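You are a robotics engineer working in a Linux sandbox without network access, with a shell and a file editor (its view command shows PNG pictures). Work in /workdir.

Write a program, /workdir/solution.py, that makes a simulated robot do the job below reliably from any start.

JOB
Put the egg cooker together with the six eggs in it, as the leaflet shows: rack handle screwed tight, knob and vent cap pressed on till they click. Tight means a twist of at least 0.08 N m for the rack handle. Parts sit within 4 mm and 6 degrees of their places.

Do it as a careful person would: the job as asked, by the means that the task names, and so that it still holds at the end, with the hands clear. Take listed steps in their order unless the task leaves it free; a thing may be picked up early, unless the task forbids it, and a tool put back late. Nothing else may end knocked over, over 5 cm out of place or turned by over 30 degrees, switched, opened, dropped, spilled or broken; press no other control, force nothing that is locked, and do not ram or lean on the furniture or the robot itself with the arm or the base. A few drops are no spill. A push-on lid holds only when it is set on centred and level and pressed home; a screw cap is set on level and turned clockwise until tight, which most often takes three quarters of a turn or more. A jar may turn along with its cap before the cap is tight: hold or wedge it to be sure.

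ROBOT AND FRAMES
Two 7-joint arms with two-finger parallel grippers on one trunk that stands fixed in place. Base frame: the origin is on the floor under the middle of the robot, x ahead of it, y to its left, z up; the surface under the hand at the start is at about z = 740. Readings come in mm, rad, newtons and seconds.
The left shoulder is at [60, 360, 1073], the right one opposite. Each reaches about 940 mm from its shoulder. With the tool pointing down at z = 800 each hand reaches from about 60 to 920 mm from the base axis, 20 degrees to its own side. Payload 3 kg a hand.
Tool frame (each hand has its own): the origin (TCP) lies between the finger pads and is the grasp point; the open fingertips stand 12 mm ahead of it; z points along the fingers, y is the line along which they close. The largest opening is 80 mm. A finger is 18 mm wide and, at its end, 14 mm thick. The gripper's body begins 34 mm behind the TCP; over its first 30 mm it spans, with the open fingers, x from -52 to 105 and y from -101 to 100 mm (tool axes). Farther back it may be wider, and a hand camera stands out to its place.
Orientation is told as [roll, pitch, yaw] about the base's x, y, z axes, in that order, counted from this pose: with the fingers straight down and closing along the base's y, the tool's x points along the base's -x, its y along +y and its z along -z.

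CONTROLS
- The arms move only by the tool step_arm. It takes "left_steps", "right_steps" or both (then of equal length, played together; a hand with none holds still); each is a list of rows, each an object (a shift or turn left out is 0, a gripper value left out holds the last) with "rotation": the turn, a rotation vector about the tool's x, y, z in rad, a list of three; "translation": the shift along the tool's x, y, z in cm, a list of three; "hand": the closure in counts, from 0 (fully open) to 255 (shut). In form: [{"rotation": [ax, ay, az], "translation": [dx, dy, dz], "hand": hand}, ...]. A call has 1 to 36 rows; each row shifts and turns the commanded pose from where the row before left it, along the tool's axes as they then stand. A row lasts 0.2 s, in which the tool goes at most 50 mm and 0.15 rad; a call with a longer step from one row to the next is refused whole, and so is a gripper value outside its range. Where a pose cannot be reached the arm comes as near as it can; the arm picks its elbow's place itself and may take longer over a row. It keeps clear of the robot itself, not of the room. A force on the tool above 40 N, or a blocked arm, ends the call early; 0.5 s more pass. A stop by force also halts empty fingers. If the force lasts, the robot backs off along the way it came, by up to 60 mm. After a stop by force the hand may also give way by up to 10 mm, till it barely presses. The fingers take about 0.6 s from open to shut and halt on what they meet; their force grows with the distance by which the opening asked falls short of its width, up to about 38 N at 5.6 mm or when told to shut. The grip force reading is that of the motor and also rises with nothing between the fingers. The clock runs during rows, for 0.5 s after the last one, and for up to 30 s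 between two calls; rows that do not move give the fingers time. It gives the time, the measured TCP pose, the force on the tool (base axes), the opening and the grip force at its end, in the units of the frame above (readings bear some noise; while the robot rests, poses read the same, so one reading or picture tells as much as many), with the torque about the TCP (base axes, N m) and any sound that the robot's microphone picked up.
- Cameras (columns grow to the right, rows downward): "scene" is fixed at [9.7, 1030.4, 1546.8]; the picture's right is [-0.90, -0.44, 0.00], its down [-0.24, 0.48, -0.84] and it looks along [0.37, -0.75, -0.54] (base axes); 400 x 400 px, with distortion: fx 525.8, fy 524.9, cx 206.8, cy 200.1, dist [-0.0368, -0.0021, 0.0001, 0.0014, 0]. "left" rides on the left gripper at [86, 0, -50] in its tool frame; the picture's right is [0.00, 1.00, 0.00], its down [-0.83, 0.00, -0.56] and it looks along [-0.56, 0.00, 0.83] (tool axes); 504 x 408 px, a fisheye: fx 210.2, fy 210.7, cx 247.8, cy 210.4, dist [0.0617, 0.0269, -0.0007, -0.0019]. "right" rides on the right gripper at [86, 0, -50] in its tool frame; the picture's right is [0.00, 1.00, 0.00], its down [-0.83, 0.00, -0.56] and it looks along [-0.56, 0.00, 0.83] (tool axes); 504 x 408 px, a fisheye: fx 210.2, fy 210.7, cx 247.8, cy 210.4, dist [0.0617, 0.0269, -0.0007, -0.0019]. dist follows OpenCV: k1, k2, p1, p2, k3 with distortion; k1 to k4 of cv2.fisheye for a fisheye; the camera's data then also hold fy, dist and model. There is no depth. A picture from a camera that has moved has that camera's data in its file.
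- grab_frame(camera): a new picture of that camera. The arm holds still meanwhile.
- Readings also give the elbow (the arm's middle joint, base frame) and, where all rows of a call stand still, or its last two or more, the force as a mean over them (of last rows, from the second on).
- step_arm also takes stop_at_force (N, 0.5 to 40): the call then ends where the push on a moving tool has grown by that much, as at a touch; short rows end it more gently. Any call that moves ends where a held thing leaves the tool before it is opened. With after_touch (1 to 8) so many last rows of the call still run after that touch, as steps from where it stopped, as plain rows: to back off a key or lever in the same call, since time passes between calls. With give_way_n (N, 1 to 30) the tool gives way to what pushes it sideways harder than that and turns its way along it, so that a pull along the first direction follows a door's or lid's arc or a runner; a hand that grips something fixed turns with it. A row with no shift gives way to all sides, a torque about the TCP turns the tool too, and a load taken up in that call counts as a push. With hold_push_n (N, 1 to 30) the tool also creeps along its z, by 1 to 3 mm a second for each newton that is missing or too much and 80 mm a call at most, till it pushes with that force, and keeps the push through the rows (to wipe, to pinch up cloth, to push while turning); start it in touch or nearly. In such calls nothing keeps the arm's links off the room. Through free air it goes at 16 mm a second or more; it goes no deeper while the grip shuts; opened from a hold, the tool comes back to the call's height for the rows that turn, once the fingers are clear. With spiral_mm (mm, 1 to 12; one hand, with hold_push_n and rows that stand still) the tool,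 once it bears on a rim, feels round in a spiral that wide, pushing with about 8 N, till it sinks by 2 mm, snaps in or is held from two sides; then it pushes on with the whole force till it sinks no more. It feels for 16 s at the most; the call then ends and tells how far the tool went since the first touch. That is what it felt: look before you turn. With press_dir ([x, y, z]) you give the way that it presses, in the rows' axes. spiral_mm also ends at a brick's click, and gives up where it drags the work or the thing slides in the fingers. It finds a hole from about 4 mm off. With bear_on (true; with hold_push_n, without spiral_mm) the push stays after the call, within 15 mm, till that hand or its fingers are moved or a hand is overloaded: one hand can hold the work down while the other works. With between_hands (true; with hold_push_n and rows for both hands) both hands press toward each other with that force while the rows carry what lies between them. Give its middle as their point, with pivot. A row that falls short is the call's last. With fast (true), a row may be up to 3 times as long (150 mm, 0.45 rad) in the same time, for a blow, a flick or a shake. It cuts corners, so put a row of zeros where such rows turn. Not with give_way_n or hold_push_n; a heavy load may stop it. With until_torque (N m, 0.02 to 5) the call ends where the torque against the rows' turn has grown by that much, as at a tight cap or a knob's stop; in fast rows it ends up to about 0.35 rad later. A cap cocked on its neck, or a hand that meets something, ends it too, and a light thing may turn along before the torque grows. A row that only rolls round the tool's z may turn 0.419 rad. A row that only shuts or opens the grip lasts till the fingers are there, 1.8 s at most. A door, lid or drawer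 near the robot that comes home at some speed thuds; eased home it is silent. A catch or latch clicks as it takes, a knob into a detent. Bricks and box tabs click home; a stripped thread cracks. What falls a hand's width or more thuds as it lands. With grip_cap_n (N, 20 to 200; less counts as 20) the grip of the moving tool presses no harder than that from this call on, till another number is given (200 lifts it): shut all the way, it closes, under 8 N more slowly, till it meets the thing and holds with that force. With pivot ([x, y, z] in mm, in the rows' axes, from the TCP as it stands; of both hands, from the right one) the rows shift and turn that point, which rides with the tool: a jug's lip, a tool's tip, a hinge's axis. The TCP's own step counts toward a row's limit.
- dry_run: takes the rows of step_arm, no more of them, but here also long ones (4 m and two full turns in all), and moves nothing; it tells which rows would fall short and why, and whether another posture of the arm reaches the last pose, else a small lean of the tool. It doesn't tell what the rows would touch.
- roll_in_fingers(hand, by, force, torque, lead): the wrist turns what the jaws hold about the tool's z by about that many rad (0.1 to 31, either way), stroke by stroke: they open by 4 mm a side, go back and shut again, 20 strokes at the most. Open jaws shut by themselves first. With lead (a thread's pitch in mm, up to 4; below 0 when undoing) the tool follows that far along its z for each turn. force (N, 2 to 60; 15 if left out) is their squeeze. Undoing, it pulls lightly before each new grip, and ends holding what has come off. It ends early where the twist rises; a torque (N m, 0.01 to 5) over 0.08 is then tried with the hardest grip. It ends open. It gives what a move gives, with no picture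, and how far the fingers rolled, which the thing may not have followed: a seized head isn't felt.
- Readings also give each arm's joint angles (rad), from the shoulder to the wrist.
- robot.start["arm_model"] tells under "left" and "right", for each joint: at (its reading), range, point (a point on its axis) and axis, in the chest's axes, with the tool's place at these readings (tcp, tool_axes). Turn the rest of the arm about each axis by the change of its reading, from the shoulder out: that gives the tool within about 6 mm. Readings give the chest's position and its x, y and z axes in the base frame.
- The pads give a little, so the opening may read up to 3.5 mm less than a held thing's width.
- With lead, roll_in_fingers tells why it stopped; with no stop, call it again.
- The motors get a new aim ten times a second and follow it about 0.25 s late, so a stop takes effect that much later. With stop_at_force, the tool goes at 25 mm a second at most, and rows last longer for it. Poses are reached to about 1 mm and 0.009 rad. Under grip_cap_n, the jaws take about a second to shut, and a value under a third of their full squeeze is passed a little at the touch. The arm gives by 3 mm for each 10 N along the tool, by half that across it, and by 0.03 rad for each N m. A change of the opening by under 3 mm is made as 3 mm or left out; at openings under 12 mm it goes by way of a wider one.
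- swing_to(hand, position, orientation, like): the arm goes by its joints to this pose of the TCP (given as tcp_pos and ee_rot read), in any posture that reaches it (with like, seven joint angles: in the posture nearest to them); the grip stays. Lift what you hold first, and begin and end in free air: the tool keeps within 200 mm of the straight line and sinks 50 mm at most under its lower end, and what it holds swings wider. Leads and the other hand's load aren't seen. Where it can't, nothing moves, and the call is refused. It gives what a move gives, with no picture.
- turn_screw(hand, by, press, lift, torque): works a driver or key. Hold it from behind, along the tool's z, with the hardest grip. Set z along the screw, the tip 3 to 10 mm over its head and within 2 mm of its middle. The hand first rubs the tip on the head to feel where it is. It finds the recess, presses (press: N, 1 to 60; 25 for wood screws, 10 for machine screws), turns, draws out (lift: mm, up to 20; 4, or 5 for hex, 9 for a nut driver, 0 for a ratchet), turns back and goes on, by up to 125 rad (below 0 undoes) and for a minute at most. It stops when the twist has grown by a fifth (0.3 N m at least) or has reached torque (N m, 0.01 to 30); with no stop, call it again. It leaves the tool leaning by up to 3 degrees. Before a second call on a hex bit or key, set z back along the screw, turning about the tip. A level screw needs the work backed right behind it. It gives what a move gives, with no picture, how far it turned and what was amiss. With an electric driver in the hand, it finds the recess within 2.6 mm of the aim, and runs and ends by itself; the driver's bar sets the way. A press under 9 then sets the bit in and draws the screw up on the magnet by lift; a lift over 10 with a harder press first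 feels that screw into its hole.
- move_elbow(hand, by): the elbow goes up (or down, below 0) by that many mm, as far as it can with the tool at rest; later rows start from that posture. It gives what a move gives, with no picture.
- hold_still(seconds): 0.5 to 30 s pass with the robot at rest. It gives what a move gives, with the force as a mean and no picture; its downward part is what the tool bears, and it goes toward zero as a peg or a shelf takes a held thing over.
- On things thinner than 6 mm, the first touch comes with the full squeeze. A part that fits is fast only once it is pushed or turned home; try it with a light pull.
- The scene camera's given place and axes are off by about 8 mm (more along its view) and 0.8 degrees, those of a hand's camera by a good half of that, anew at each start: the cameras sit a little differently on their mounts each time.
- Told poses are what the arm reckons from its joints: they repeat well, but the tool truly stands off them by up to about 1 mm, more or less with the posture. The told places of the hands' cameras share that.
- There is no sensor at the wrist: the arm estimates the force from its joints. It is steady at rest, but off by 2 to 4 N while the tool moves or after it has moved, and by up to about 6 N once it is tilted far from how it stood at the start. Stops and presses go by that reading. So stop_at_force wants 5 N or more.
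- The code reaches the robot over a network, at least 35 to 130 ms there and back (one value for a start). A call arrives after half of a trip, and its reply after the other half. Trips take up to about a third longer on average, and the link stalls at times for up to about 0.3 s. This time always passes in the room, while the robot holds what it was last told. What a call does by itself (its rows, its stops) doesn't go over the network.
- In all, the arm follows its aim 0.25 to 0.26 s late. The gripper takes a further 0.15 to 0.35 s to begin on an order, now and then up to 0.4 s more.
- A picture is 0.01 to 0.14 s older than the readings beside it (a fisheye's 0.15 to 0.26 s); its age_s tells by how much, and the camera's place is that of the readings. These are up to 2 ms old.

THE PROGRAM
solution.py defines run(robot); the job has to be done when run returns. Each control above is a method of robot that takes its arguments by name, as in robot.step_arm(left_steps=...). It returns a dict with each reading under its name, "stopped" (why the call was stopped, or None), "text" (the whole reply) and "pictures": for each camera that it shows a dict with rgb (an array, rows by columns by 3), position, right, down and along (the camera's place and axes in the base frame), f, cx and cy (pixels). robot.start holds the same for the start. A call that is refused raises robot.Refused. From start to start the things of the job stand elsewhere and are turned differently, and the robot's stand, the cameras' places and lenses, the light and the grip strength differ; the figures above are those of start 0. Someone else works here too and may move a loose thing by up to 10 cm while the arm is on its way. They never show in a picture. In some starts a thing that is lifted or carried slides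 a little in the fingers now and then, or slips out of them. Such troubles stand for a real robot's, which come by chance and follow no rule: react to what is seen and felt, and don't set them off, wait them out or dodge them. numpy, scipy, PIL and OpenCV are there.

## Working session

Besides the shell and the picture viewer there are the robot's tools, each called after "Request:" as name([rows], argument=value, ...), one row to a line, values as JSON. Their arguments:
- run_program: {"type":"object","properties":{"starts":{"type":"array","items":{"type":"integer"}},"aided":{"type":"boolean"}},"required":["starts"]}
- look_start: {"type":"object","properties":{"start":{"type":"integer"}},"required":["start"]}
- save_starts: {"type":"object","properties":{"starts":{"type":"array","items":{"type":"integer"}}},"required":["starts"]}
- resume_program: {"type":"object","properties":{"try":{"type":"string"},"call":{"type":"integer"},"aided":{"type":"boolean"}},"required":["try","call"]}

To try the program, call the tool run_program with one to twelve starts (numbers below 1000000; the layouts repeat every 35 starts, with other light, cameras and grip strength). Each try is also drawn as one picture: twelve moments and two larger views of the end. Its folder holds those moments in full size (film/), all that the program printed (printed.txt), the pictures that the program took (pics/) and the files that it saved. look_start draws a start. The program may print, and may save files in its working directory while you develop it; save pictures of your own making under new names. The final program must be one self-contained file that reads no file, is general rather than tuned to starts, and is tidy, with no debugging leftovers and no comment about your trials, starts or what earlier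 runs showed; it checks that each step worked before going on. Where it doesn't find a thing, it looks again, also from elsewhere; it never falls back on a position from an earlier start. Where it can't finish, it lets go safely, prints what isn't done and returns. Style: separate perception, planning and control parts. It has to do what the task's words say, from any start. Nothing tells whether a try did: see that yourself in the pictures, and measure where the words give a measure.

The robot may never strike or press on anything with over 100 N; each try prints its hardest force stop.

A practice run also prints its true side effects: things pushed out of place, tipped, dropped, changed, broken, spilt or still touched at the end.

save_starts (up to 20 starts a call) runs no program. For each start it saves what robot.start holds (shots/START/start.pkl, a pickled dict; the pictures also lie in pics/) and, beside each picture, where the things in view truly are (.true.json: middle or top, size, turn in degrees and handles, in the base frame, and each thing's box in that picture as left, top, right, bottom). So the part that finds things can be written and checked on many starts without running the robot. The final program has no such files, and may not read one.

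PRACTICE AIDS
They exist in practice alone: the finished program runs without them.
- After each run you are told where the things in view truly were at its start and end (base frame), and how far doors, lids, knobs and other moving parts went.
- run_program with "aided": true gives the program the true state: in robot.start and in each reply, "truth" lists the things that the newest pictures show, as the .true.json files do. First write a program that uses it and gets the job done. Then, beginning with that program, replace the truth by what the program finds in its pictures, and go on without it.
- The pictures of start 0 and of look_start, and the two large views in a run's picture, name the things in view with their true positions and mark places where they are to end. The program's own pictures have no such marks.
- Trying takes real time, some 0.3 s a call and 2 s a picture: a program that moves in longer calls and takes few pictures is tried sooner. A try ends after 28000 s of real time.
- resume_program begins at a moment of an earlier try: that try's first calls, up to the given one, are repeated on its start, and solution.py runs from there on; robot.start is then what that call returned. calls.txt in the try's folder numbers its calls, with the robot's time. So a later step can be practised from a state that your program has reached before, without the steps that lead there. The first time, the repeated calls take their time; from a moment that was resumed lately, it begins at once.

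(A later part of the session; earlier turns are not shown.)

```bash
cd /workdir; cat src/f_plan2.py; sed -n 150,423p src/f_plan.py
```

```text
class Seat:
    """Where a part belongs: on the part of which other seat, and at which point of it."""

    def __init__(self, shape, on=None, point=(0, 0, 0), entry=0, press=0):
        self.shape, self.on, self.local = shape, on, Pose(point)
        self.level = on.level + point[2] if on else TABLE
        self.entry = entry  # height over the seat at which the part meets the rim or the pin
        self.press = press  # force that makes it click home
        self.part = None
        self.done = False  # the part is in it, and fast if it has to be

    @property
    def goal(self):
        return (self.on.part.pose if self.on.part else self.on.goal) @ self.local

    @property
    def fastens(self):
        return self.press > 0 or self.shape is HANDLE

    def holds(self, part):
        """Whether the part, as it was measured, sits right; one that is still to be made fast stands higher."""
        right = Part(self.shape, self.shape.alike_near(self.goal, part.pose))
        tolerance = 4 + self.fastens * self.entry / 2
        return np.linalg.norm(part.middle - right.middle) < tolerance and part.pose.angle_to(right.pose) < 0.11


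def leaflet_steps():
    """The seats in the leaflet's order."""
    base = Seat(BASE)
    rack, tier = Seat(RACK, base, (0, 0, 40), 16), Seat(TIER, base, (0, 0, 47.8), 9)
    lid = Seat(LID, tier, (0, 0, 87.7), 8)
    return [base, Seat(KNOB, base, (*SHAFT, 29.5), 10, press=24), Seat(BEAKER, base, (*WELL, 14), 14),
            rack, Seat(HANDLE, rack, (0, 0, 41), 11), *(Seat(EGG, rack, (*hole, 5), 6) for hole in EGG_HOLES),
            tier, *(Seat(CUP, tier, (*hole, 74), 13) for hole in CUP_HOLES),
            lid, Seat(CAP, lid, (0, 0, 70.5), 7, press=24)]


class Strategy:
    """Chooses what to move next: the part whose turn it is, or first one that has to make room."""

    ROOMY, CRAMPED = 3.0, 1.5  # clearances of the hand that are wanted, and that will do

    def __init__(self, scene, seats):
        self.scene, self.seats = scene, seats
        self.within_reach = []  # loose parts that the growing cooker won't wall in
        self.shifted = []

    def next_move(self, arms):
        """The next move, or None if there is no way."""
        for shape in dict.fromkeys(seat.shape for seat in self.seats if not seat.part):
            move = self._toward(arms, shape)
            if move and not move.seat:
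                self.shifted.append(move.part)
            # Nothing is built on the knob or the beaker: one that can't be got at yet may wait.
            if move or shape not in (KNOB, BEAKER) or shape in self.scene.missing():
                return move
        return None

    def _toward(self, arms, shape):
        """A move that brings a part of the shape into its seat, or nearer to that."""
        seats = [seat for seat in self.seats if seat.shape is shape and not seat.part]
        parts = [part for part in self.scene.loose() if part.shape is shape]
        move = self._take_down(arms, seats) or self._rescue(arms, shape)
        if move:
            return move
        move = self._direct(arms, parts, seats, self.scene.clutter)
        if move is None or move.clearance < self.ROOMY:
            needs = (self.ROOMY,) if move else (self.ROOMY, self.CRAMPED)
            ways = (self._make_room(arms, part, seats[0].goal, need) or self._turn_over(arms, part, need)
                    for need in needs for part in parts)
            move = next(filter(None, ways), None) or move
        into_the_open = (shift for part in parts if part.pose.tilt > 0.3 for shift in self._shifts(arms, part))
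        dug_out = (shift for part in parts for shift in self._dig_out(arms, part))
        drawn_out = (drag for part in parts if part.floor < TABLE + 22
                     for drag in self._planner(part).drags(arms, self.scene.table))
        return (move or next(into_the_open, None) or self._direct(arms, parts, seats, None)
                or next(itertools.chain(dug_out, drawn_out), None))

    def _planner(self, part, others=None):
        return Planner(part, self.scene.others(part) if others is None else others, self.scene.clutter)

    def _direct(self, arms, parts, seats, clutter):
        """The best move of one of the parts into one of the seats; what lies on its side goes first."""
        planners = [Planner(part, self.scene.others(part), clutter) for part in parts]
        moves = []
        for seat in seats:
            for move in filter(None, (planner.transfer(arms, seat.goal) for planner in planners)):
                move.seat = seat
                moves.append(move)
            if any(move.clearance >= self.ROOMY for move in moves):
                break
        return max(moves, default=None,
                   key=lambda move: (move.clearance >= self.ROOMY, move.part.pose.tilt > 0.5, move.merit))

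    def _shifts(self, arms, part, away_from=None):
        if self.shifted.count(part) >= 2:
            return ()
        return self._planner(part).shifts(arms, self.scene.table, away_from)

    def _take_down(self, arms, seats):
        """A move of a loose part that lies on another one: into a seat if its turn has come, else to the table."""
        for part in self.scene.loose():
            if part.floor > TABLE + 10:
                move = self._direct(arms, [part], seats, None) if part.shape is seats[0].shape else None
                move = move or next(itertools.chain(self._shifts(arms, part), self._dig_out(arms, part)), None)
                if move:
                    return move
        return None

    def _turn_over(self, arms, part, need):
        if part.pose.tilt < 0.5 or self.shifted.count(part) >= 3:
            return None
        moves = self._planner(part).turn_overs(arms, self.scene.table)
        return next((move for move in moves if move.clearance >= need), None)

    def _neighbours(self, part):
        """The loose parts that may be in the hand's way at a part, the nearest first."""
        def gap(other):
            return np.linalg.norm((other.skin - part.middle)[:, :2], axis=1).min()

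        return sorted((other for other in self.scene.loose() if other is not part and gap(other) < 130), key=gap)

    def _dig_out(self, arms, part):
        """Shifts of the neighbours of a part that could be taken but for them."""
        neighbours = self._neighbours(part)
        if self._planner(part, self.scene.others(part, *neighbours)).any_picks(arms):
            for other in neighbours:
                yield from self._shifts(arms, other, part)

    def _make_room(self, arms, part, goal, need):
        """A shift of the part, or of a neighbour, after which it can go to the goal with the needed clearance."""
        def clears(mover, pose):
            """Whether it can with the mover at the pose, or gone if that is None."""
            moved = [Part(mover.shape, pose)] if pose else []
            subject, extra = (moved[0], []) if mover is part else (part, moved)
            move = self._planner(subject, self.scene.others(part, mover) + extra).transfer(arms, goal)
            return move is not None and move.clearance >= need

        for mover in [part, *sorted(self._neighbours(part), key=lambda other: other.shape is EGG)]:
            if mover is part or clears(mover, None):
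                for move in self._shifts(arms, mover, None if mover is part else part):
                    if move.clearance >= need and clears(mover, move.place.part_pose):
                        return move
        return None

    def _rescue(self, arms, due):
        """A shift of a part that would be walled in by the time its turn comes."""
        for part in self.scene.loose():
            if part in self.within_reach or part.shape.symmetry or part.shape is due:
                continue
            last = max(i for i, seat in enumerate(self.seats) if seat.shape is part.shape)
            coming = [Part(seat.shape, seat.goal) for seat in self.seats[:last] if not seat.part]
            gone = [other for other in self.scene.loose() if any(other.shape is new.shape for new in coming)]
            world = self.scene.others(part, *gone) + coming

            def room(pose):
                picks = self._planner(Part(part.shape, pose), world).any_picks(arms)
                return max((pick.clearance for _, _, pick in picks), default=0)

            left = room(part.pose)
            if left >= self.ROOMY:
                self.within_reach.append(part)
                continue
            for move in self._shifts(arms, part):
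                if move.clearance > left and room(move.place.part_pose) >= self.ROOMY:
                    return move
        return None
    def _in_sight(self, hand, pose):
        """Whether the camera of the hand, a little over its stop, has a free view of the part at the pose."""
        middle = pose.to_world(self.part.shape.middle)
        ray = unit(hand.raised(35).to_world(CAMERA) - middle)
        line = middle + (self.part.shape.radius + np.arange(0, 60, 6))[:, None] * ray
        return ray[2] > 0.2 and self.terrain.lack(line, 0) < -5

    def _passes_part(self, points, pose):
        """Whether the points can come straight down to where they are, past the part at the pose."""
        heading = pose.yaw if self.part.shape.symmetry else math.atan2(pose.axis[1], pose.axis[0])
        centred = Pose([600, 0, TABLE + 100]) @ Pose.flat(*pose.p, heading).inverse()
        key = tuple(np.round(centred.R @ pose.axis * 40))
        if key not in self._own:
            self._own[key] = Terrain([Part(self.part.shape, centred @ pose)], widest=1.5)
        return self._own[key].lack(centred.to_world(points), 1.5) <= 0

    def best(self, kinematics, stops, near=None):
        """The best of the stops that the arm reaches without touching anything, and its merit."""
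        def merit(stop):
            yaw = kinematics.split(stop.hand)[1]
            usual = kinematics.bearing(stop.hand.p) if near is None else kinematics.split(near)[1]
            reach = np.linalg.norm((stop.hand.p - kinematics.shoulder)[:2])
            return stop.merit - 0.4 * abs(yaw - usual) - (max(0, abs(reach - 530) - 100) / 120) ** 2

        for value, stop in sorted(((merit(stop), stop) for stop in stops), key=lambda pair: -pair[0]):
            joints = kinematics.reach(stop.hand)
            if joints is not None and kinematics.solve(stop.hand.raised(70), joints) is not None:
                centres, radii = kinematics.balls(joints)
                if self.terrain.lack(centres[:, None] + radii[:, None, None] * BALL_SKIN, 6) <= 0:
                    return value, stop
        return -math.inf, None

    def picks(self, spare):
        """Stops that take the part, in groups that hold it alike; by its usual grip, or also by the spare ones."""
        shape = self.part.shape
        for grip in [GRIPS[shape], *(SPARE_GRIPS.get(shape, ()) if spare else ())]:
            if grip not in self._picks:
                self._picks[grip] = [self.stops(grasps, itertools.repeat(self.part.pose), grip, True, firmness)
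                                     for firmness, grasps in grip.families(shape)]
            yield from filter(None, self._picks[grip])

    def places(self, grasp, grip, goal):
        """Stops that set the part down at the goal, turned in any way that leaves it looking the same."""
        turns = np.arange(0, 2 * math.pi - 1e-6, self.part.shape.symmetry or math.pi / 18)
        return self.stops(itertools.repeat(grasp), [goal @ Pose(R=about_z(a)) for a in turns], grip, taking=False)

    def transfer(self, arms, goal, spare=False):
        """The best move that takes the part to the goal, or None."""
        options = []
        for picks in self.picks(spare):
            places = self.places(picks[0].grasp, picks[0].grip, goal)
            if places:
                options.append((max(s.merit for s in picks) + max(s.merit for s in places), picks, places))
        best = None
        for bound, picks, places in sorted(options, key=lambda option: -option[0]):
            for arm, bonus in arms.items():
                if best is None or bound + bonus > best.merit:
                    first, pick = self.best(arm.kinematics, picks)
                    second, place = self.best(arm.kinematics, places, pick.hand) if pick else (first, None)
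                    if place and (best is None or bonus + first + second > best.merit):
                        best = Move(self.part, arm, pick, place, bonus + first + second)
        return best

    def any_picks(self, arms):
        """For each arm that can take the part in some way, the merit of its best way, the arm and the stop."""
        picks = [stop for group in self.picks(spare=True) for stop in group]
        bests = [(*self.best(arm.kinematics, picks), arm) for arm in arms]
        return sorted(((value + arms[arm], arm, stop) for value, stop, arm in bests if stop), key=lambda b: -b[0])

    def open_spots(self, pose, table, away_from=None, count=6):
        """Open places of the table for the part at a pose on it, the best first: for each, its poses there."""
        part = Part(self.part.shape, pose)
        footprint = part.skin[::1 + len(part.shape.skin) // 500] - part.middle
        inland, bare, low = (Terrain.distances(free) for free in
                             (table, self.terrain.heights < TABLE, self.terrain.heights < TABLE + 25))
        spots = np.mgrid[280:780:15, -450:451:15, 0:1].reshape(3, -1).T
        effort = (np.linalg.norm((spots - part.middle)[:, :2], axis=1) / (4 if part.shape is EGG else 25)
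                  + np.maximum(np.linalg.norm(np.abs(spots) - (0, 200, 0), axis=1) - 620, 0) / 2)
        turns = [about_z(yaw) for yaw in np.radians(range(0, 360, 30))]
        merits = []
        for R in turns:
            points = spots[:, None] + footprint @ R.T
            cells = Terrain.cell_of(points)
            merit = np.minimum(low[cells].min(1), 100) - effort
            if away_from is not None:
                merit += 2 * np.minimum(np.linalg.norm((points - away_from.middle)[..., :2], axis=2).min(1), 130)
            merits.append(np.where((inland[cells].min(1) > 15) & (bare[cells].min(1) > 12), merit, -np.inf))
        merits, best = np.array(merits), np.max(merits, 0)
        for _ in range(count):
            index = np.argmax(best)
            if best[index] > -np.inf:
                yield [part.pose.turned(R, part.middle).shifted((spots[index] - part.middle) * (1, 1, 0))
                       for R, merit in zip(turns, merits[:, index]) if merit > best[index] - 15]
            best[np.linalg.norm(spots - spots[index], axis=1) < 70] = -np.inf

    def shifts(self, arms, table, away_from=None):
        """Moves that take the part to open places of the table, the best first.

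        It is set down as it will rest there or, if the hand can't do that, as it lies now.  For one that lies on
        its side there is a move for each of several headings.
        """
        part, picks, found = self.part, self.any_picks(arms), False
        for pose in (part.shape.settled(part.pose), part.pose.raised(TABLE + 3 - part.floor)):
            for poses in self.open_spots(pose, table, away_from) if picks and not found else ():
                for group in np.array_split(poses, 4 if math.sin(pose.tilt) > 0.5 else 1):
                    for first, arm, pick in picks:
                        places = self.stops(itertools.repeat(pick.grasp), group, pick.grip, taking=False)
                        second, place = self.best(arm.kinematics, places, pick.hand)
                        if place and place.clearance >= 4.5:
                            found = True
                            yield Move(part, arm, pick, place, first + second)
                            break

    def turn_overs(self, arms, table):
        """Moves that stand a lying part up on the table, or lay one that is upside down on its side.

        Unless a tall part is to stand, it may be let go a little short of that and tips the rest of the way.
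        """
        shape = self.part.shape
        tilt = 0 if self.part.pose.tilt < 2.4 else min(shape.all_tilts, key=lambda tilt: abs(tilt - math.pi / 2))
        tips = tilt > 0 or shape.height < 2 * shape.radius
        for drop, short in itertools.product((0, 8, 18), (0, 0.2, 0.35)) if tips else ((0, 0), (8, 0)):
            pose = Pose.flat(*self.part.middle[:2], TABLE + drop) @ shape.resting(tilt + short)
            for poses in self.open_spots(pose, table, count=2):
                moves = (self.transfer(arms, pose, spare=True) for pose in poses[::3 if tilt + short else 12])
                yield from filter(None, moves)

    def drags(self, arms, table):
        """Moves that draw the part toward the open under the tips of the shut fingers, the best first."""
        part, free = self.part, table & (self.terrain.heights < TABLE)
        room, skin, points = Terrain.distances(free) - Terrain.distances(~free), hand_skin(0), part.skin
        top = points[points[:, 2] > points[:, 2].max() - 0.5].mean(0)

        def openness(way):
            return sum(np.percentile(room[Terrain.cell_of(points + share * way)], 5) for share in (0.25, 0.5, 1))

        ways = sorted((40 * about_z(yaw)[:, 0] for yaw in np.radians(range(0, 360, 20))), key=openness, reverse=True)
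        for way in (way for way in ways if openness(way) > openness(0 * way) + 10):
            hands = [Pose(top + 12 * UP, hand_turn(yaw)) for yaw in np.radians(range(0, 360, 10))]
            swept = np.array([np.concatenate([hand.to_world(skin) + share * way for share in (0, 0.5, 1)])
                              for hand in hands])
            stops = [Stop(hand, part.pose, None, clearance, 3 * abs(hand.R[:, 1] @ unit(way)))
                     for hand, clearance in zip(hands, self.terrain.clearance(swept)) if clearance > 0]
            for arm in sorted(arms, key=lambda arm: np.linalg.norm(top - arm.kinematics.shoulder)):
                merit, start = self.best(arm.kinematics, stops)
                if start:
                    end = Stop(start.hand.shifted(way), part.pose.shifted(way), None, start.clearance)
                    yield Move(part, arm, start, end, merit)


def camera_at(place, yaw, pitch):
    """The hand's pose that puts its camera at the place."""
    R = hand_turn(yaw, pitch)
    return Pose(np.asarray(place, float) - R @ CAMERA, R)


def lookouts(kinematics, terrain, place, height):
    """Poses of the hand for two pictures of a place, from different sides and that high over the table."""
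    poses = []
    for side in (-0.8, 0.8):
        yaw = kinematics.bearing(place) + side
        for back, pitch in [(back, 0.1) for back in range(80, 320, 30)] + [(30, 0.5), (-30, 0.7)]:
            pose = camera_at(place * (1, 1, 0) + UP * (TABLE + height) - about_z(yaw)[:, 0] * back, yaw, pitch)
            pose = pose.raised(max(0, 25 + terrain.lack(pose.to_world(hand_skin(80)))))
            if kinematics.reach(pose) is not None:
                poses.append(pose)
                break
    return poses


def close_ups(kinematics, terrain, part, lowest):
    """Poses of the hand for four close pictures of a part: from above, and from sides as far apart as may be."""
    middle, reach = part.middle, part.shape.reach
    skin, options = np.concatenate([hand_skin(80), WRIST_SKIN]), []
    stances = [(0.1, 0), (0.5, 0), (0.9, 0), (0.1, 0.5), (-0.5, 0.7), (0.9, -0.3)]
    for side, (back, pitch) in itertools.product((-2, -1, 0, 1, 2), stances):
        yaw = kinematics.middle_yaw(middle) + side
        pose = camera_at(middle + (85 + reach) * (UP - back * about_z(yaw)[:, 0]), yaw, pitch)
        points = pose.to_world(skin)
        pose = pose.raised(max(0, terrain.lack(points), lowest - points[:, 2].min()))
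        if kinematics.reach(pose) is not None:
            eye = pose.to_world(CAMERA)
            hidden = terrain.lack(np.linspace(middle + reach * unit(eye - middle), eye, 20), 0) > 0
            cost = hidden + np.linalg.norm(eye - middle) / 500 + abs(side) / 50 + abs(pitch) / 2
            options.append((pose, unit(eye - middle), cost))
    chosen = []
    while options and len(chosen) < 4:
        gains = [min((np.linalg.norm(ray - other) for _, other, _ in chosen), default=ray[2]) - cost
                 for _, ray, cost in options]
        chosen.append(options.pop(np.argmax(gains)))
    return sorted((pose for pose, _, _ in chosen), key=lambda pose: kinematics.split(pose)[1])


def high_route(kinematics, start, end, skin, terrain):
    """Poses above start and above end, between which the hand's skin passes over everything in an arc."""
    shares = np.linspace(0, 1, 2 * kinematics.steps_between(start, end, 30, arc=True) + 1)
    clouds = [pose.to_world(skin) - UP * pose.p[2] for pose in kinematics.between(start, end, shares, arc=True)]
    level = 12 + max(max(terrain.lack(cloud), TABLE + Terrain.CLUTTER_HEIGHT - cloud[:, 2].min()) for cloud in clouds)
    return [pose.raised(max(0, level - pose.p[2])) for pose in (start, end)]


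class LowRoute:
    """A way for a hand with a load that leads round things rather than over them, and rises only where it has to,
    so that a part that slips doesn't fall far.  The skins of hand and load are given in the tool's axes."""

    FLOOR = TABLE + Terrain.CLUTTER_HEIGHT + 10
    CELL = 10.0

    def __init__(self, kinematics, start, end, hand, load, terrain, table):
        self.kinematics, self.start, self.end, self.terrain, self.table = kinematics, start, end, terrain, table
        self.load, self.skin = load, np.concatenate([hand, load])

    def _poses(self, shares):
        return self.kinematics.between(self.start, self.end, shares)

    def _shares(self, places):
        """How much of its turn the hand has made at each place; it turns least near the ends."""
        behind, ahead = (np.sum((places - pose.p[:2]) ** 2, -1) + 1e-6 for pose in (self.start, self.end))
        return behind / (behind + ahead)

    def _levels(self, places, R, skin, margin):
        """How high the tool has to be over each place to keep the margin."""
        points = skin @ R.T
        heights = self.terrain.grown[margin][Terrain.cell_of(places[:, None] + points[:, :2])]
        return np.maximum((heights + 3 - points[:, 2]).max(1), self.FLOOR - points[:, 2].min())

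    def _risks(self, places):
        """For each place, the tool's level and what a millimetre of the way costs there."""
        levels, risks, reaches = np.zeros((3, len(places)))
        stages = np.round(self._shares(places) * 24)
        ground = cv2.erode(self.terrain.heights, np.ones((25, 25))).ravel()[Terrain.cell_of(places)].clip(TABLE)
        for stage, pose in enumerate(self._poses(np.linspace(0, 1, 25))):
            here = stages == stage
            for margin in (18, 9):
                levels[here] = self._levels(places[here], pose.R, self.skin[::7], margin)
                excess = levels[here] + (self.load @ pose.R[2]).min() - self.FLOOR
                harm = np.tanh(excess.clip(0) / 20) + 2 * np.tanh((excess + TABLE - ground[here]).clip(0) / 20)
                risks[here] += 0.5 + (2 if margin == 9 else 0.5) * harm
            wrists = np.column_stack([places[here], levels[here]]) - WRIST * pose.axis
            reaches[here] = np.linalg.norm((wrists - self.kinematics.shoulder)[:, :2], axis=1)
        beyond = (reaches > max(720, *reaches[:2])) | (reaches < min(330, *reaches[:2]))
        near_edge = np.clip(1 - Terrain.distances(self.table)[Terrain.cell_of(places)] / 70, 0, 1)
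        return levels, risks + 12 * near_edge + 100 * beyond

    def _track(self):
        """Places on the table along the cheapest way, smoothed."""
        ends = np.array([self.start.p[:2], self.end.p[:2]])
        low, high = ends.min(0) - 140, ends.max(0) + 140
        places = np.vstack([ends, np.mgrid[low[0]:high[0]:self.CELL, low[1]:high[1]:self.CELL].reshape(2, -1).T])
        levels, risks = self._risks(places)
        links = cKDTree(places).query_pairs(1.5 * self.CELL, output_type="ndarray")
        lengths = np.linalg.norm(np.diff(np.column_stack([places, levels])[links], axis=1)[:, 0], axis=1)
        graph = csr_matrix(((lengths + 0.01) * risks[links].mean(1), links.T), shape=(len(places),) * 2)
        following, chain = csgraph.dijkstra(graph, False, 1, return_predecessors=True)[1], [0]
        while chain[-1] != 1:
            chain.append(following[chain[-1]])
        track = places[chain]
        track[1:-1] = ndimage.uniform_filter1d(track, 3, axis=0)[1:-1]
        return track

    def poses(self):
        """Poses along the way, at most 20 mm apart across the table; the first and last are over start and end."""
        track = self._track()
        shares = np.maximum.accumulate([0, *self._shares(track[1:-1]), 1])
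        turning = np.diff(shares) * self.kinematics.steps_between(self.start, self.end, math.inf)
        gone = np.cumsum([0, *np.maximum(np.linalg.norm(np.diff(track, axis=0), axis=1) / 20, turning)])
        marks = np.linspace(0, gone[-1], 3 * math.ceil(gone[-1]) + 1)
        stations = np.column_stack([np.interp(marks, gone, values) for values in (*track.T, shares)])
        turns = [pose.R for pose in self._poses(stations[:, 2])]
        levels = np.concatenate([self._levels(s[None, :2], R, self.skin, 9) for s, R in zip(stations, turns)])
        levels = ndimage.maximum_filter1d(levels, 5, mode="nearest")
        way = [Pose([*station[:2], level], R) for station, level, R in zip(stations, levels, turns)][::3]
        way[-1] = max(way[-1], self.end, key=lambda pose: pose.p[2])
        return way
```

```bash
cd /workdir; cat dev/q5.py; cat dev/t3.py; sed -n 1,150p src/f_plan.py
```

```text
exec(open('/workdir/dev/lib.py').read())
def sim(sc,seats,arms,n=5):
    st=Strategy(sc,seats); o=[]
    for k in range(n):
        t=time.time(); m=st.next_move(arms); t=time.time()-t
        if m is None: o.append('STUCK %.0fs'%t); break
        q=Part(m.part.shape,m.place.part_pose)
        o.append('%s s%d %s t%.0f->%s t%.0f %.0fs;'%(br(m),m.pick.grip.slants[0] if m.pick.grip else -1,m.part.middle.round(),np.degrees(m.part.pose.tilt),'SEAT' if m.seat else q.middle.round(),np.degrees(q.pose.tilt),t))
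        if m.seat: m.part.pose=m.seat.goal; m.seat.part=m.part; m.part.on=m.seat.on.part
        else: m.part.pose=q.shape.settled(q.pose)
        if all(x.part for x in seats[:11]): break
    return '\n   '.join(o)
def at(run,line):
    L=open('/workdir/runs/'+run.replace('_','_start')+'/log.txt').read().split('\n')[:line]
    return int([l for l in L if ' shot ' in l][-1].split()[2])
if __name__=='__main__':
  for a in sys.argv[1:]:
    run,line=a.split(':')[:2]; sc,seats,arms=state2(run,at(run,int(line)),'exam')
    print(a,[(p.shape.name,p.middle.round(),round(np.degrees(p.pose.tilt))) for p in sc.parts[:1]],'missing',[s.name for s in sc.missing()],'seated',sum(x.part is not None for x in seats)); print('  ',sim(sc,seats,arms),flush=True)
exec(open('/workdir/dev/lib.py').read())
def br(m): return 'NONE' if m is None else '%s c%.1f/%.1f l%.0f/%.0f'%(m.arm.side[0],m.pick.clearance,m.place.clearance,lean(m.pick),lean(m.place))
for s in eval(sys.argv[1]):
    P,bare,cl,arms,steps=world(s); sc=Scene(); sc.parts=P; sc.table=bare; sc.clutter=cl; t0=time.time(); o=[]
    seats=leaflet_steps(); seats[0].part=sc.of(BASE)[0]; st=Strategy(sc,seats); last=None; tm=0
    while not all(x.part for x in seats):
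        t1=time.time(); m=st.next_move({a:1.0*(a is last) for a in arms}); tm=max(tm,time.time()-t1)
        if m is None: o.append('STUCK at '+next(x for x in seats if not x.part).shape.name); break
        last=m.arm
        if m.seat:
            if m.clearance<3: o.append('['+m.part.shape.name[-6:]+' '+br(m)+']')
            m.part.pose=m.seat.goal; m.seat.part=m.part; m.part.on=m.seat.on.part
        else:
            o.append('%s%s %s %s->%s;'%(m.part.shape.name[-6:],'E' if m.pick.grip.slants[0] else '',br(m),m.part.middle[:2].round(),m.place.part_pose.to_world(m.part.shape.middle).round())); m.part.pose=m.place.part_pose
    print(s,'%.0fs max %.0fs'%(time.time()-t0,tm),' '.join(o),flush=True)


class Terrain:
    """A map of how high things stand on the table: what is over the map can be reached from above."""

    CELL, CORNER, SIZE = 1.5, np.array([60.0, -750.0]), (800, 1000)
    MARGINS = (0, 1.5, 3, 4.5, 6, 9, 12, 18)
    CLUTTER_HEIGHT = 20.0

    def __init__(self, parts, clutter=None, widest=18):
        heights = np.full(self.SIZE, -1e3, np.float32)
        if clutter is not None:
            heights[clutter] = TABLE + self.CLUTTER_HEIGHT
        for part in parts:
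            skin = part.pose.to_world(part.shape.fine_skin)
            np.maximum.at(heights.ravel(), self.cell_of(skin), skin[:, 2].astype(np.float32))
        self.heights, self.grown = heights, {}
        for margin in (m for m in self.MARGINS if m <= widest):
            disc = cv2.getStructuringElement(cv2.MORPH_ELLIPSE, (2 * round(margin / self.CELL) + 1,) * 2)
            self.grown[margin] = np.maximum(cv2.dilate(heights, disc) + margin / 2, TABLE + 2).ravel()

    @classmethod
    def cell_of(cls, points):
        rows, columns = (np.clip(((points[..., k] - cls.CORNER[k]) / cls.CELL + 0.5).astype(int), 0, cls.SIZE[k] - 1)
                         for k in (0, 1))
        return rows * cls.SIZE[1] + columns

    @classmethod
    def distances(cls, free):
        """For each cell, how far it is to the nearest cell that isn't free."""
        return cv2.distanceTransform(free.astype(np.uint8), cv2.DIST_L2, 5).ravel() * cls.CELL

    def clearance(self, points):
        """For each set of points, the widest margin that it keeps from everything; -1 if it touches."""
        cells, result = self.cell_of(points), np.full(len(points), -1.0)
        left = np.arange(len(points))
        for margin, heights in self.grown.items():
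            left = left[(points[left, :, 2] >= heights[cells[left]]).all(1)]
            result[left] = margin
        return result

    def lack(self, points, margin=18):
        """By how much the points have to be raised to keep the margin."""
        return (self.grown[margin][self.cell_of(points)] - points[..., 2]).max()


BODY_SKIN = np.concatenate([solid.surface(8.0) for solid in HAND_BODY])
WRIST_SKIN = Lathe([(150, -270), (150, -200), (60, -160), (60, -106)]).surface(25.0)
BALL_SKIN = unit(Lathe([(4, -9), (8, -6), (10, 0)]).surface(2.5) - 0.5 * UP)


def hand_skin(opening):
    return np.concatenate([BODY_SKIN, *(solid.surface(4.0) for solid in finger_solids(opening))])


class Grip:
    """How a shape is taken: at one of the heights on its axis, with the fingers closing across that or aslant."""

    def __init__(self, heights, depths, width, force=200, slants=(0,)):
        self.heights, self.width, self.force = heights, width, force
        self.depths = depths  # how far ahead of the tool's centre the pads may meet it
        self.slants = slants  # in degrees; at 90 it is taken by its two ends
        self.wide = width + 11  # the opening for taking it
        self.loose = self.wide if slants[0] else width + 6  # and for letting it go

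    def families(self, shape):
        """Poses of the hand in the part's frame, with their firmness, in groups that are alike for the part."""
        slants = sorted({side * slant for side in (-1, 1) for slant in self.slants})
        leans = (0,) if self.slants is BY_ENDS else range(-20, 21, 10) if shape.symmetry else range(-150, 151, 10)
        yaws = np.radians(np.arange(0, 360, 10))
        for slant, lean, height, depth in itertools.product(slants, leans, self.heights, self.depths):
            R = Rotation.from_euler("yx", (lean, slant), degrees=True).as_matrix() @ FINGERS_DOWN
            firmness = -0.15 * (depth + abs(height - self.heights[0])) - 4 * (slant != 0)
            for family in yaws[::3, None] if shape.symmetry else [yaws]:
                yield firmness, [Pose(UP * height, about_z(yaw) @ R) @ Pose(-UP * depth) for yaw in family]


GRIPS = {
    KNOB: Grip((9, 12, 6), (3, 6, 8), 29),
    BEAKER: Grip((56, 60), (0, 5), 34, force=20),
    RACK: Grip((31,), (3, 6), 15.6),
    HANDLE: Grip((37,), (0, 3, 6, 8), 27.4),
    EGG: Grip((27,), (0, 3, 6), 42.6, force=20),
    TIER: Grip((106,), (0, 4), 15.6),
    CUP: Grip((25, 28, 19), (4, 7, 9), 56, force=20),
    LID: Grip((61,), (2, 5), 23.6),
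    CAP: Grip((7, 9.5, 12, 4), (5, 8), 23.4),
}
# Grips that only serve to fetch a part out of an awkward place.
BY_ENDS = (80, 85, 90, 95, 100)
SPARE_GRIPS = {
    KNOB: [Grip((9,), (3, 6), 18, slants=BY_ENDS)],
    BEAKER: [Grip((33,), (6, 10), 66, 20, BY_ENDS)],
    HANDLE: [Grip((22,), (3, 6), 44.5, slants=BY_ENDS), Grip((12,), (0, 4), 15)],
    EGG: [Grip((28,), (0, 4), 56, 20, BY_ENDS), Grip((28,), (3,), 53, 20, (60,)), Grip((28,), (3,), 46.5, 20, (30,))],
    CUP: [Grip((16,), (17, 21), 32, 20, BY_ENDS)],
    CAP: [Grip((7.3,), (3, 6), 14.7, slants=BY_ENDS)],
}


class Stop:
    """A pose of the hand at a part, and what speaks for it."""

    def __init__(self, hand, part_pose, grip, clearance, bonus=0):
        self.hand, self.part_pose, self.clearance = hand, part_pose, clearance
        self.grip = grip  # none where the fingertips only bear on the part
        lean = math.acos(np.clip(-hand.axis[2], -1, 1))
        self.merit = 10 * (1 - math.exp(-clearance / 4)) - 3 * lean - 6 * abs(hand.R[2, 1]) + bonus

    @property
    def grasp(self):
        """The hand's pose in the part's frame."""
        return self.part_pose.inverse() @ self.hand


class Move:
    """A plan for taking a part and setting it down."""

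    def __init__(self, part, arm, pick, place, merit):
        self.part, self.arm, self.pick, self.place, self.merit = part, arm, pick, place, merit
        self.clearance = min(pick.clearance, place.clearance)
        self.seat = None  # none where the part is only moved on the table


class Planner:
    """Chooses the arm and the hand's poses for taking a part and for setting it down.

    Where a method takes arms, they come as a map from each arm to a bonus for using it.
    """

    def __init__(self, part, others, clutter):
        self.part = part
        self.terrain = Terrain(others, clutter)
        self._own, self._picks = {}, {}

    def stops(self, grasps, poses, grip, taking, firmness=0):
        """Those of the grasps, each of the part at the pose beside it, in which the hand touches nothing."""
        opening, most_lean = (grip.wide, math.radians(55)) if taking else (grip.loose, math.radians(95))
        hands = ((pose @ grasp, pose) for grasp, pose in zip(grasps, poses))
        usable = [(hand, pose) for hand, pose in hands
                  if -hand.axis[2] > math.cos(most_lean) and abs(hand.R[2, 1]) < 0.45]
        if not usable:
            return []
        skin = hand_skin(opening)
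        points = np.array([hand.to_world(skin) for hand, _ in usable], np.float32)
        return [Stop(hand, pose, grip, clearance, firmness + 4 * self._in_sight(hand, pose))
                for (hand, pose), clearance, cloud in zip(usable, self.terrain.clearance(points), points)
                if clearance > 0 and self._passes_part(cloud, pose)]

    def _in_sight(self, hand, pose):
```

```bash
cd /workdir; cat dev/lib.py; sed -n 428,445p runs/026_start113/log.txt | cut -c1-200
```

```text
import glob,pickle,sys,time,os
for f in sorted(glob.glob('/workdir/src/[a-h]*_*.py')): exec(compile(open(f).read(),f,'exec'))
np.set_printoptions(precision=2,suppress=True,linewidth=170)
log=lambda *a:None
SURV={int(d.split('start')[1]):d for d in glob.glob('/workdir/runs/009_*')+glob.glob('/workdir/runs/010_*')}
SURV.update({int(d.split('start')[1]):d for d in glob.glob('/workdir/runs/013_*')+glob.glob('/workdir/runs/014_*') if int(d.split('start')[1]) not in SURV})
def load(d):
    sh=pickle.load(open(d+'/shots.pkl','rb')); M={'left':Mount(),'right':Mount()}
    V=[View(p,Pose(p['tcp'],Rotation.from_euler('xyz',p['ee']).as_matrix()@FINGERS_DOWN),p['width'],M[p['cam']]) for p in sh]
    T={}
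    for p in sh:
        for t in p.get('truth') or []: T[(t['name'],tuple(t['centre']))]=t
    return V,M,list(T.values()),sh
def sheet(ims,cols,out='/workdir/v/a.png'):
    ims=[np.clip(i,0,255).astype(np.uint8) for i in ims]
    ims=[np.dstack([i]*3) if i.ndim==2 else i for i in ims]
    while len(ims)%cols: ims.append(ims[0]*0)
    cv2.imwrite(out,np.vstack([np.hstack(ims[i:i+cols]) for i in range(0,len(ims),cols)])[...,::-1])
def resting(shape,tilt):
    R=turn([0,tilt,0]); pts=(shape.skin-shape.middle)@R.T
    return Pose(-R@shape.middle-UP*pts[:,2].min(),R)
def true_parts(T):
    P=[]
    for t in T:
        n=t['name']; x,y,z=t['centre']; yaw=np.radians(t['yaw']+90)
        S={'egg cooker base':BASE,'egg rack':RACK,'upper tier':TIER,'cooker lid':LID,'poaching cup':CUP,'water beaker':BEAKER,'fresh egg':EGG,'rack handle':HANDLE}.get(n)
        if S is None or t['tilt']>5: continue
        p=Pose.flat(x,y,t['foot_top_z'][0],yaw)
        if S is BASE: p=p@Pose([32.5,0,0])
        P.append(Part(S,p))
    return P
SH={s.name:s for s in (BASE,RACK,TIER,LID,CUP,KNOB,CAP,BEAKER,EGG,HANDLE,LEAFLET)}
def calibrated(s):
    V,M,T,sh=load(SURV[s]); V=V[:10]; ps,ms,vs=pickle.load(open('/workdir/dev/cal.pkl','rb'))[s]
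    for c in M: M[c].error=ms[c].copy()
    for v,e in zip(V,vs): v.error=e.copy()
    learn_table_tint(V[:5]); learn_table_tint(V[5:])
    return V,M,T,sh,[Part(SH[n],Pose(p,R)) for n,p,R in ps]
class A: 
    def __init__(s,side,st): s.side=side; s.kinematics=Kinematics(side,st)
def world(s):
    V,M,T,sh,P=calibrated(s); st=pickle.load(open(f'/workdir/shots/{s}/start.pkl','rb')); arms={A('left',st):0,A('right',st):0}
    f='/workdir/dev/clut%d.pkl'%s
    if not os.path.exists(f):
        cells=np.dstack(np.mgrid[0:800:2,0:1000:2])*1.5+Terrain.CORNER; pickle.dump(map_table(V,P,cells),open(f,'wb'))
    bare,cl=(np.kron(m,np.ones((2,2),bool)) for m in pickle.load(open(f,'rb')))
    by=lambda S:[p for p in P if p.shape is S]; B=by(BASE)[0].pose
    steps=[(by(KNOB)[0],[*SHAFT,29]),(by(BEAKER)[0],[*WELL,14]),(by(RACK)[0],[0,0,40]),(by(HANDLE)[0],[0,0,90])]
    steps+=[(e,[*h,45.5]) for e,h in zip(by(EGG),EGG_HOLES)]+[(by(TIER)[0],[0,0,47.6])]+[(c,[*h,122.6]) for c,h in zip(by(CUP),CUP_HOLES)]+[(by(LID)[0],[0,0,135.6]),(by(CAP)[0],[0,0,206])]
    return P,bare,cl,arms,[(p,B@Pose(g)) for p,g in steps]
lean=lambda st:np.degrees(np.arccos(-st.hand.axis[2]))
def brief(r): return 'NONE' if r is None else '%s c%.0f/%.0f l%.0f/%.0f'%(r[1].side[0],r[2].clearance,r[3].clearance,lean(r[2]),lean(r[3]))
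def locs(d,f='locs'):
    """Recorded locate calls of a run: (views, part, others, record, shot)."""
    V,M,T,sh=load(d); out=[]
    for L in (L for L in pickle.load(open(d+'/'+f+'.pkl','rb')) if L['views']):
        vs=[]
        for i,e,t in L['views']:
            v=V[i]; v.mount=Mount(); v.mount.error=e; v.mount.table_tint=t; v.clear=v._clear_pixels(); vs.append(v)
        P=[Part(SH[n],Pose(p,R)) for n,p,R in L['parts']]; p=P[L['i']]
        out.append((vs,p,[q for q in P if q is not p],L,sh[L['views'][-1][0]]))
    return out
def draw(v,parts,others=(),half=70,k=3,centre=None,gain=True):
    c=v.project(parts[0].middle if centre is None else centre); M=np.float32([[k,0,k*(half-c[0])],[0,k,k*(half-c[1])]])
    im=cv2.warpAffine(v.image,M,(2*half*k,2*half*k),flags=cv2.INTER_CUBIC)
    if gain: im=255*(im.clip(0)/max(np.percentile(im,97),40))**0.8
    im=np.ascontiguousarray(im.clip(0,255).astype(np.uint8))
    for p in parts:
        m=EdgeMatch(v,p,others,2)
        if m.count:
            for q,w,s in zip(m.pixels,m.weights(1.5),m.share): cv2.circle(im,tuple(np.round((q-c+half)*k).astype(int)),1,(0,255,0) if w>0.4*s else (255,0,0),-1)
    return im
def recal(d):
    """New mounts for an old run."""
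    f=d+'/mounts.pkl'
    if not os.path.exists(f):
        V,M,T,sh=load(d); V=V[:10]; s=int(d.split('start')[1]); ps,ms,vs=pickle.load(open('/workdir/dev/cal.pkl','rb'))[s]
        for c in M: M[c].error=ms[c].copy()
        sc=Scene(); sc.parts=[Part(SH[n],Pose(p,R)) for n,p,R in ps]; sc.refine(V); sc.refine(V); pickle.dump({c:m.error for c,m in M.items()},open(f,'wb'))
    return pickle.load(open(f,'rb'))
def relocs(d):
    m=recal(d); out=locs(d); sh=pickle.load(open(d+'/shots.pkl','rb'))
    for vs,p,o,L,_ in out:
        for v,(i,e,t) in zip(vs,L['views']): v.mount.error=m[sh[i]['cam']].copy(); v.old=e
    return out
def state(run,shot):
    """The scene as the program believed it at the first locate at or after a shot."""
    d='/workdir/runs/'+run.replace('_','_start'); s=int(run.split('_')[1])%35
    L=next(L for L in pickle.load(open(d+'/locs.pkl','rb')) if L['views'] and L['views'][-1][0]>=shot)
    P,bare,cl,arms,steps=world(s); sc=Scene(); sc.parts=[Part(SH[n],Pose(p,R)) for n,p,R in L['parts']]; sc.table=bare; sc.clutter=cl
    seats=leaflet_steps(); seats[0].part=sc.of(BASE)[0]
    for x in seats[1:]:
        for p in sc.of(x.shape):
            if x.on.part and np.linalg.norm(p.pose.p-x.goal.p)<7 and not p.on: x.part=p; p.on=x.on.part; break
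    return sc,seats,arms
def br(m): return 'NONE' if m is None else '%s %s c%.1f/%.1f l%.0f/%.0f'%(m.part.shape.name,m.arm.side[0],m.pick.clearance,m.place.clearance,lean(m.pick),lean(m.place))
def state2(run,shot,f='locs'):
    """Scene, seats and arms of a run at a shot, with the table mapped from its own survey."""
    d='/workdir/runs/'+run.replace('_','_start'); Ls=[L for L in pickle.load(open(d+'/locs.pkl','rb')) if L['views']]
    mk=lambda L:[Part(SH[n],Pose(p,R)) for n,p,R in L['parts']]
    V,M,T,sh=load(d)
    for L in Ls[::-1]:
        for i,e,t in L['views']: M[sh[i]['cam']].error=e; M[sh[i]['cam']].table_tint=t
    n0=Ls[0]['views'][0][0]; V=V[:n0]
    for v in V: v.clear=v._clear_pixels()
    cells=np.dstack(np.mgrid[0:800:2,0:1000:2])*1.5+Terrain.CORNER
    sc=Scene(); sc.table,sc.clutter=(np.kron(m,np.ones((2,2),bool)) for m in map_table(V,mk(Ls[0]),cells)); sc.V=V; sc.first=mk(Ls[0])
    sc.parts=mk(next(L for L in (Ls if f=='locs' else pickle.load(open(d+'/exam.pkl','rb'))) if L['views'][-1][0]>=shot))
    if f!='locs':
        L=next(L for L in pickle.load(open(d+'/exam.pkl','rb')) if L['views'][-1][0]>=shot); vs=[x for x in locs(d,'exam') if x[3]['views'][-1][0]>=shot][0][0]
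        sc.parts[0]=identify(vs,sc.parts[0],sc.parts[1:])[1]
    seats=leaflet_steps(); seats[0].part=sc.of(BASE)[0]
    for x in seats[1:]:
        for p in sc.of(x.shape):
            if x.on.part and np.linalg.norm(p.pose.p-x.goal.p)<7 and not p.on: x.part=p; p.on=x.on.part; break
    st=pickle.load(open('/workdir/shots/%d/start.pkl'%(int(run.split('_')[1])%35),'rb'))
    return sc,seats,{A('left',st):0,A('right',st):0}
def plan_map(sc,k=1):
    T=Terrain(sc.parts); h=((T.heights-TABLE).clip(0,150)*1.2+70)*(T.heights>TABLE)
    im=np.dstack([h+60*sc.table*(h==0),h+40*sc.table*(h==0),h]); im[sc.clutter]=im[sc.clutter]*0.5+(0,0,140)
    return im[100:600,60:560][::-1,::-1]
>   locate poaching cup 0.71 [-1.1  0.5 -0.3] [ 1.  -0.6  0. ]
> SEATED poaching cup True [-0.   0.4 -0.3] 0.9 q3 0.646
> TROUBLE there is no way to go on with the poaching cup
#262 step r 5  t623.5 [587.4, -7.3, 1020.2] [0.6, -10.1, -141.0] F [0.1, 0.2, -0.4] w 62.1 g 0.0  
#263 step r 31  t630.3 [619.5, 42.7, 951.9] [-0.2, 5.9, -9.9] F [-0.4, 0.9, -1.1] w 79.9 g 0.1  
#264 shot 66 right 
#265 step r 13  t633.6 [618.1, 44.1, 952.2] [0.0, 5.5, 81.6] F [-2.0, 2.1, -0.8] w 79.9 g 0.0  
#266 shot 67 right 
>   locate upper tier 0.71 [0.7 0.6 0. ] [ 0.   0.  -0.3]
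>   locate vent cap 0.91 [ 0.7 -1.2  0. ] [0. 0. 0.]
> TROUBLE there is no way to go on with the poaching cup
#267 step r 5  t645.4 [618.0, 43.7, 1019.9] [0.1, 5.5, 81.5] F [-0.8, 1.8, -0.2] w 79.9 g 0.1  
#268 step r 13  t648.6 [619.5, 43.2, 950.9] [0.1, 5.6, -9.7] F [0.1, 1.0, 0.4] w 79.9 g 0.1  
#269 shot 68 right 
#270 step r 13  t651.9 [618.6, 43.8, 952.5] [0.0, 5.8, 81.9] F [-0.6, 0.7, -0.1] w 79.9 g 0.0  
#271 shot 69 right 
>   locate upper tier 0.65 [-0.3 -0.   0. ] [-0.  -0.   0.2]
>   locate vent cap 0.91 [-1.1  0.4  0. ] [0. 0. 0.]
```

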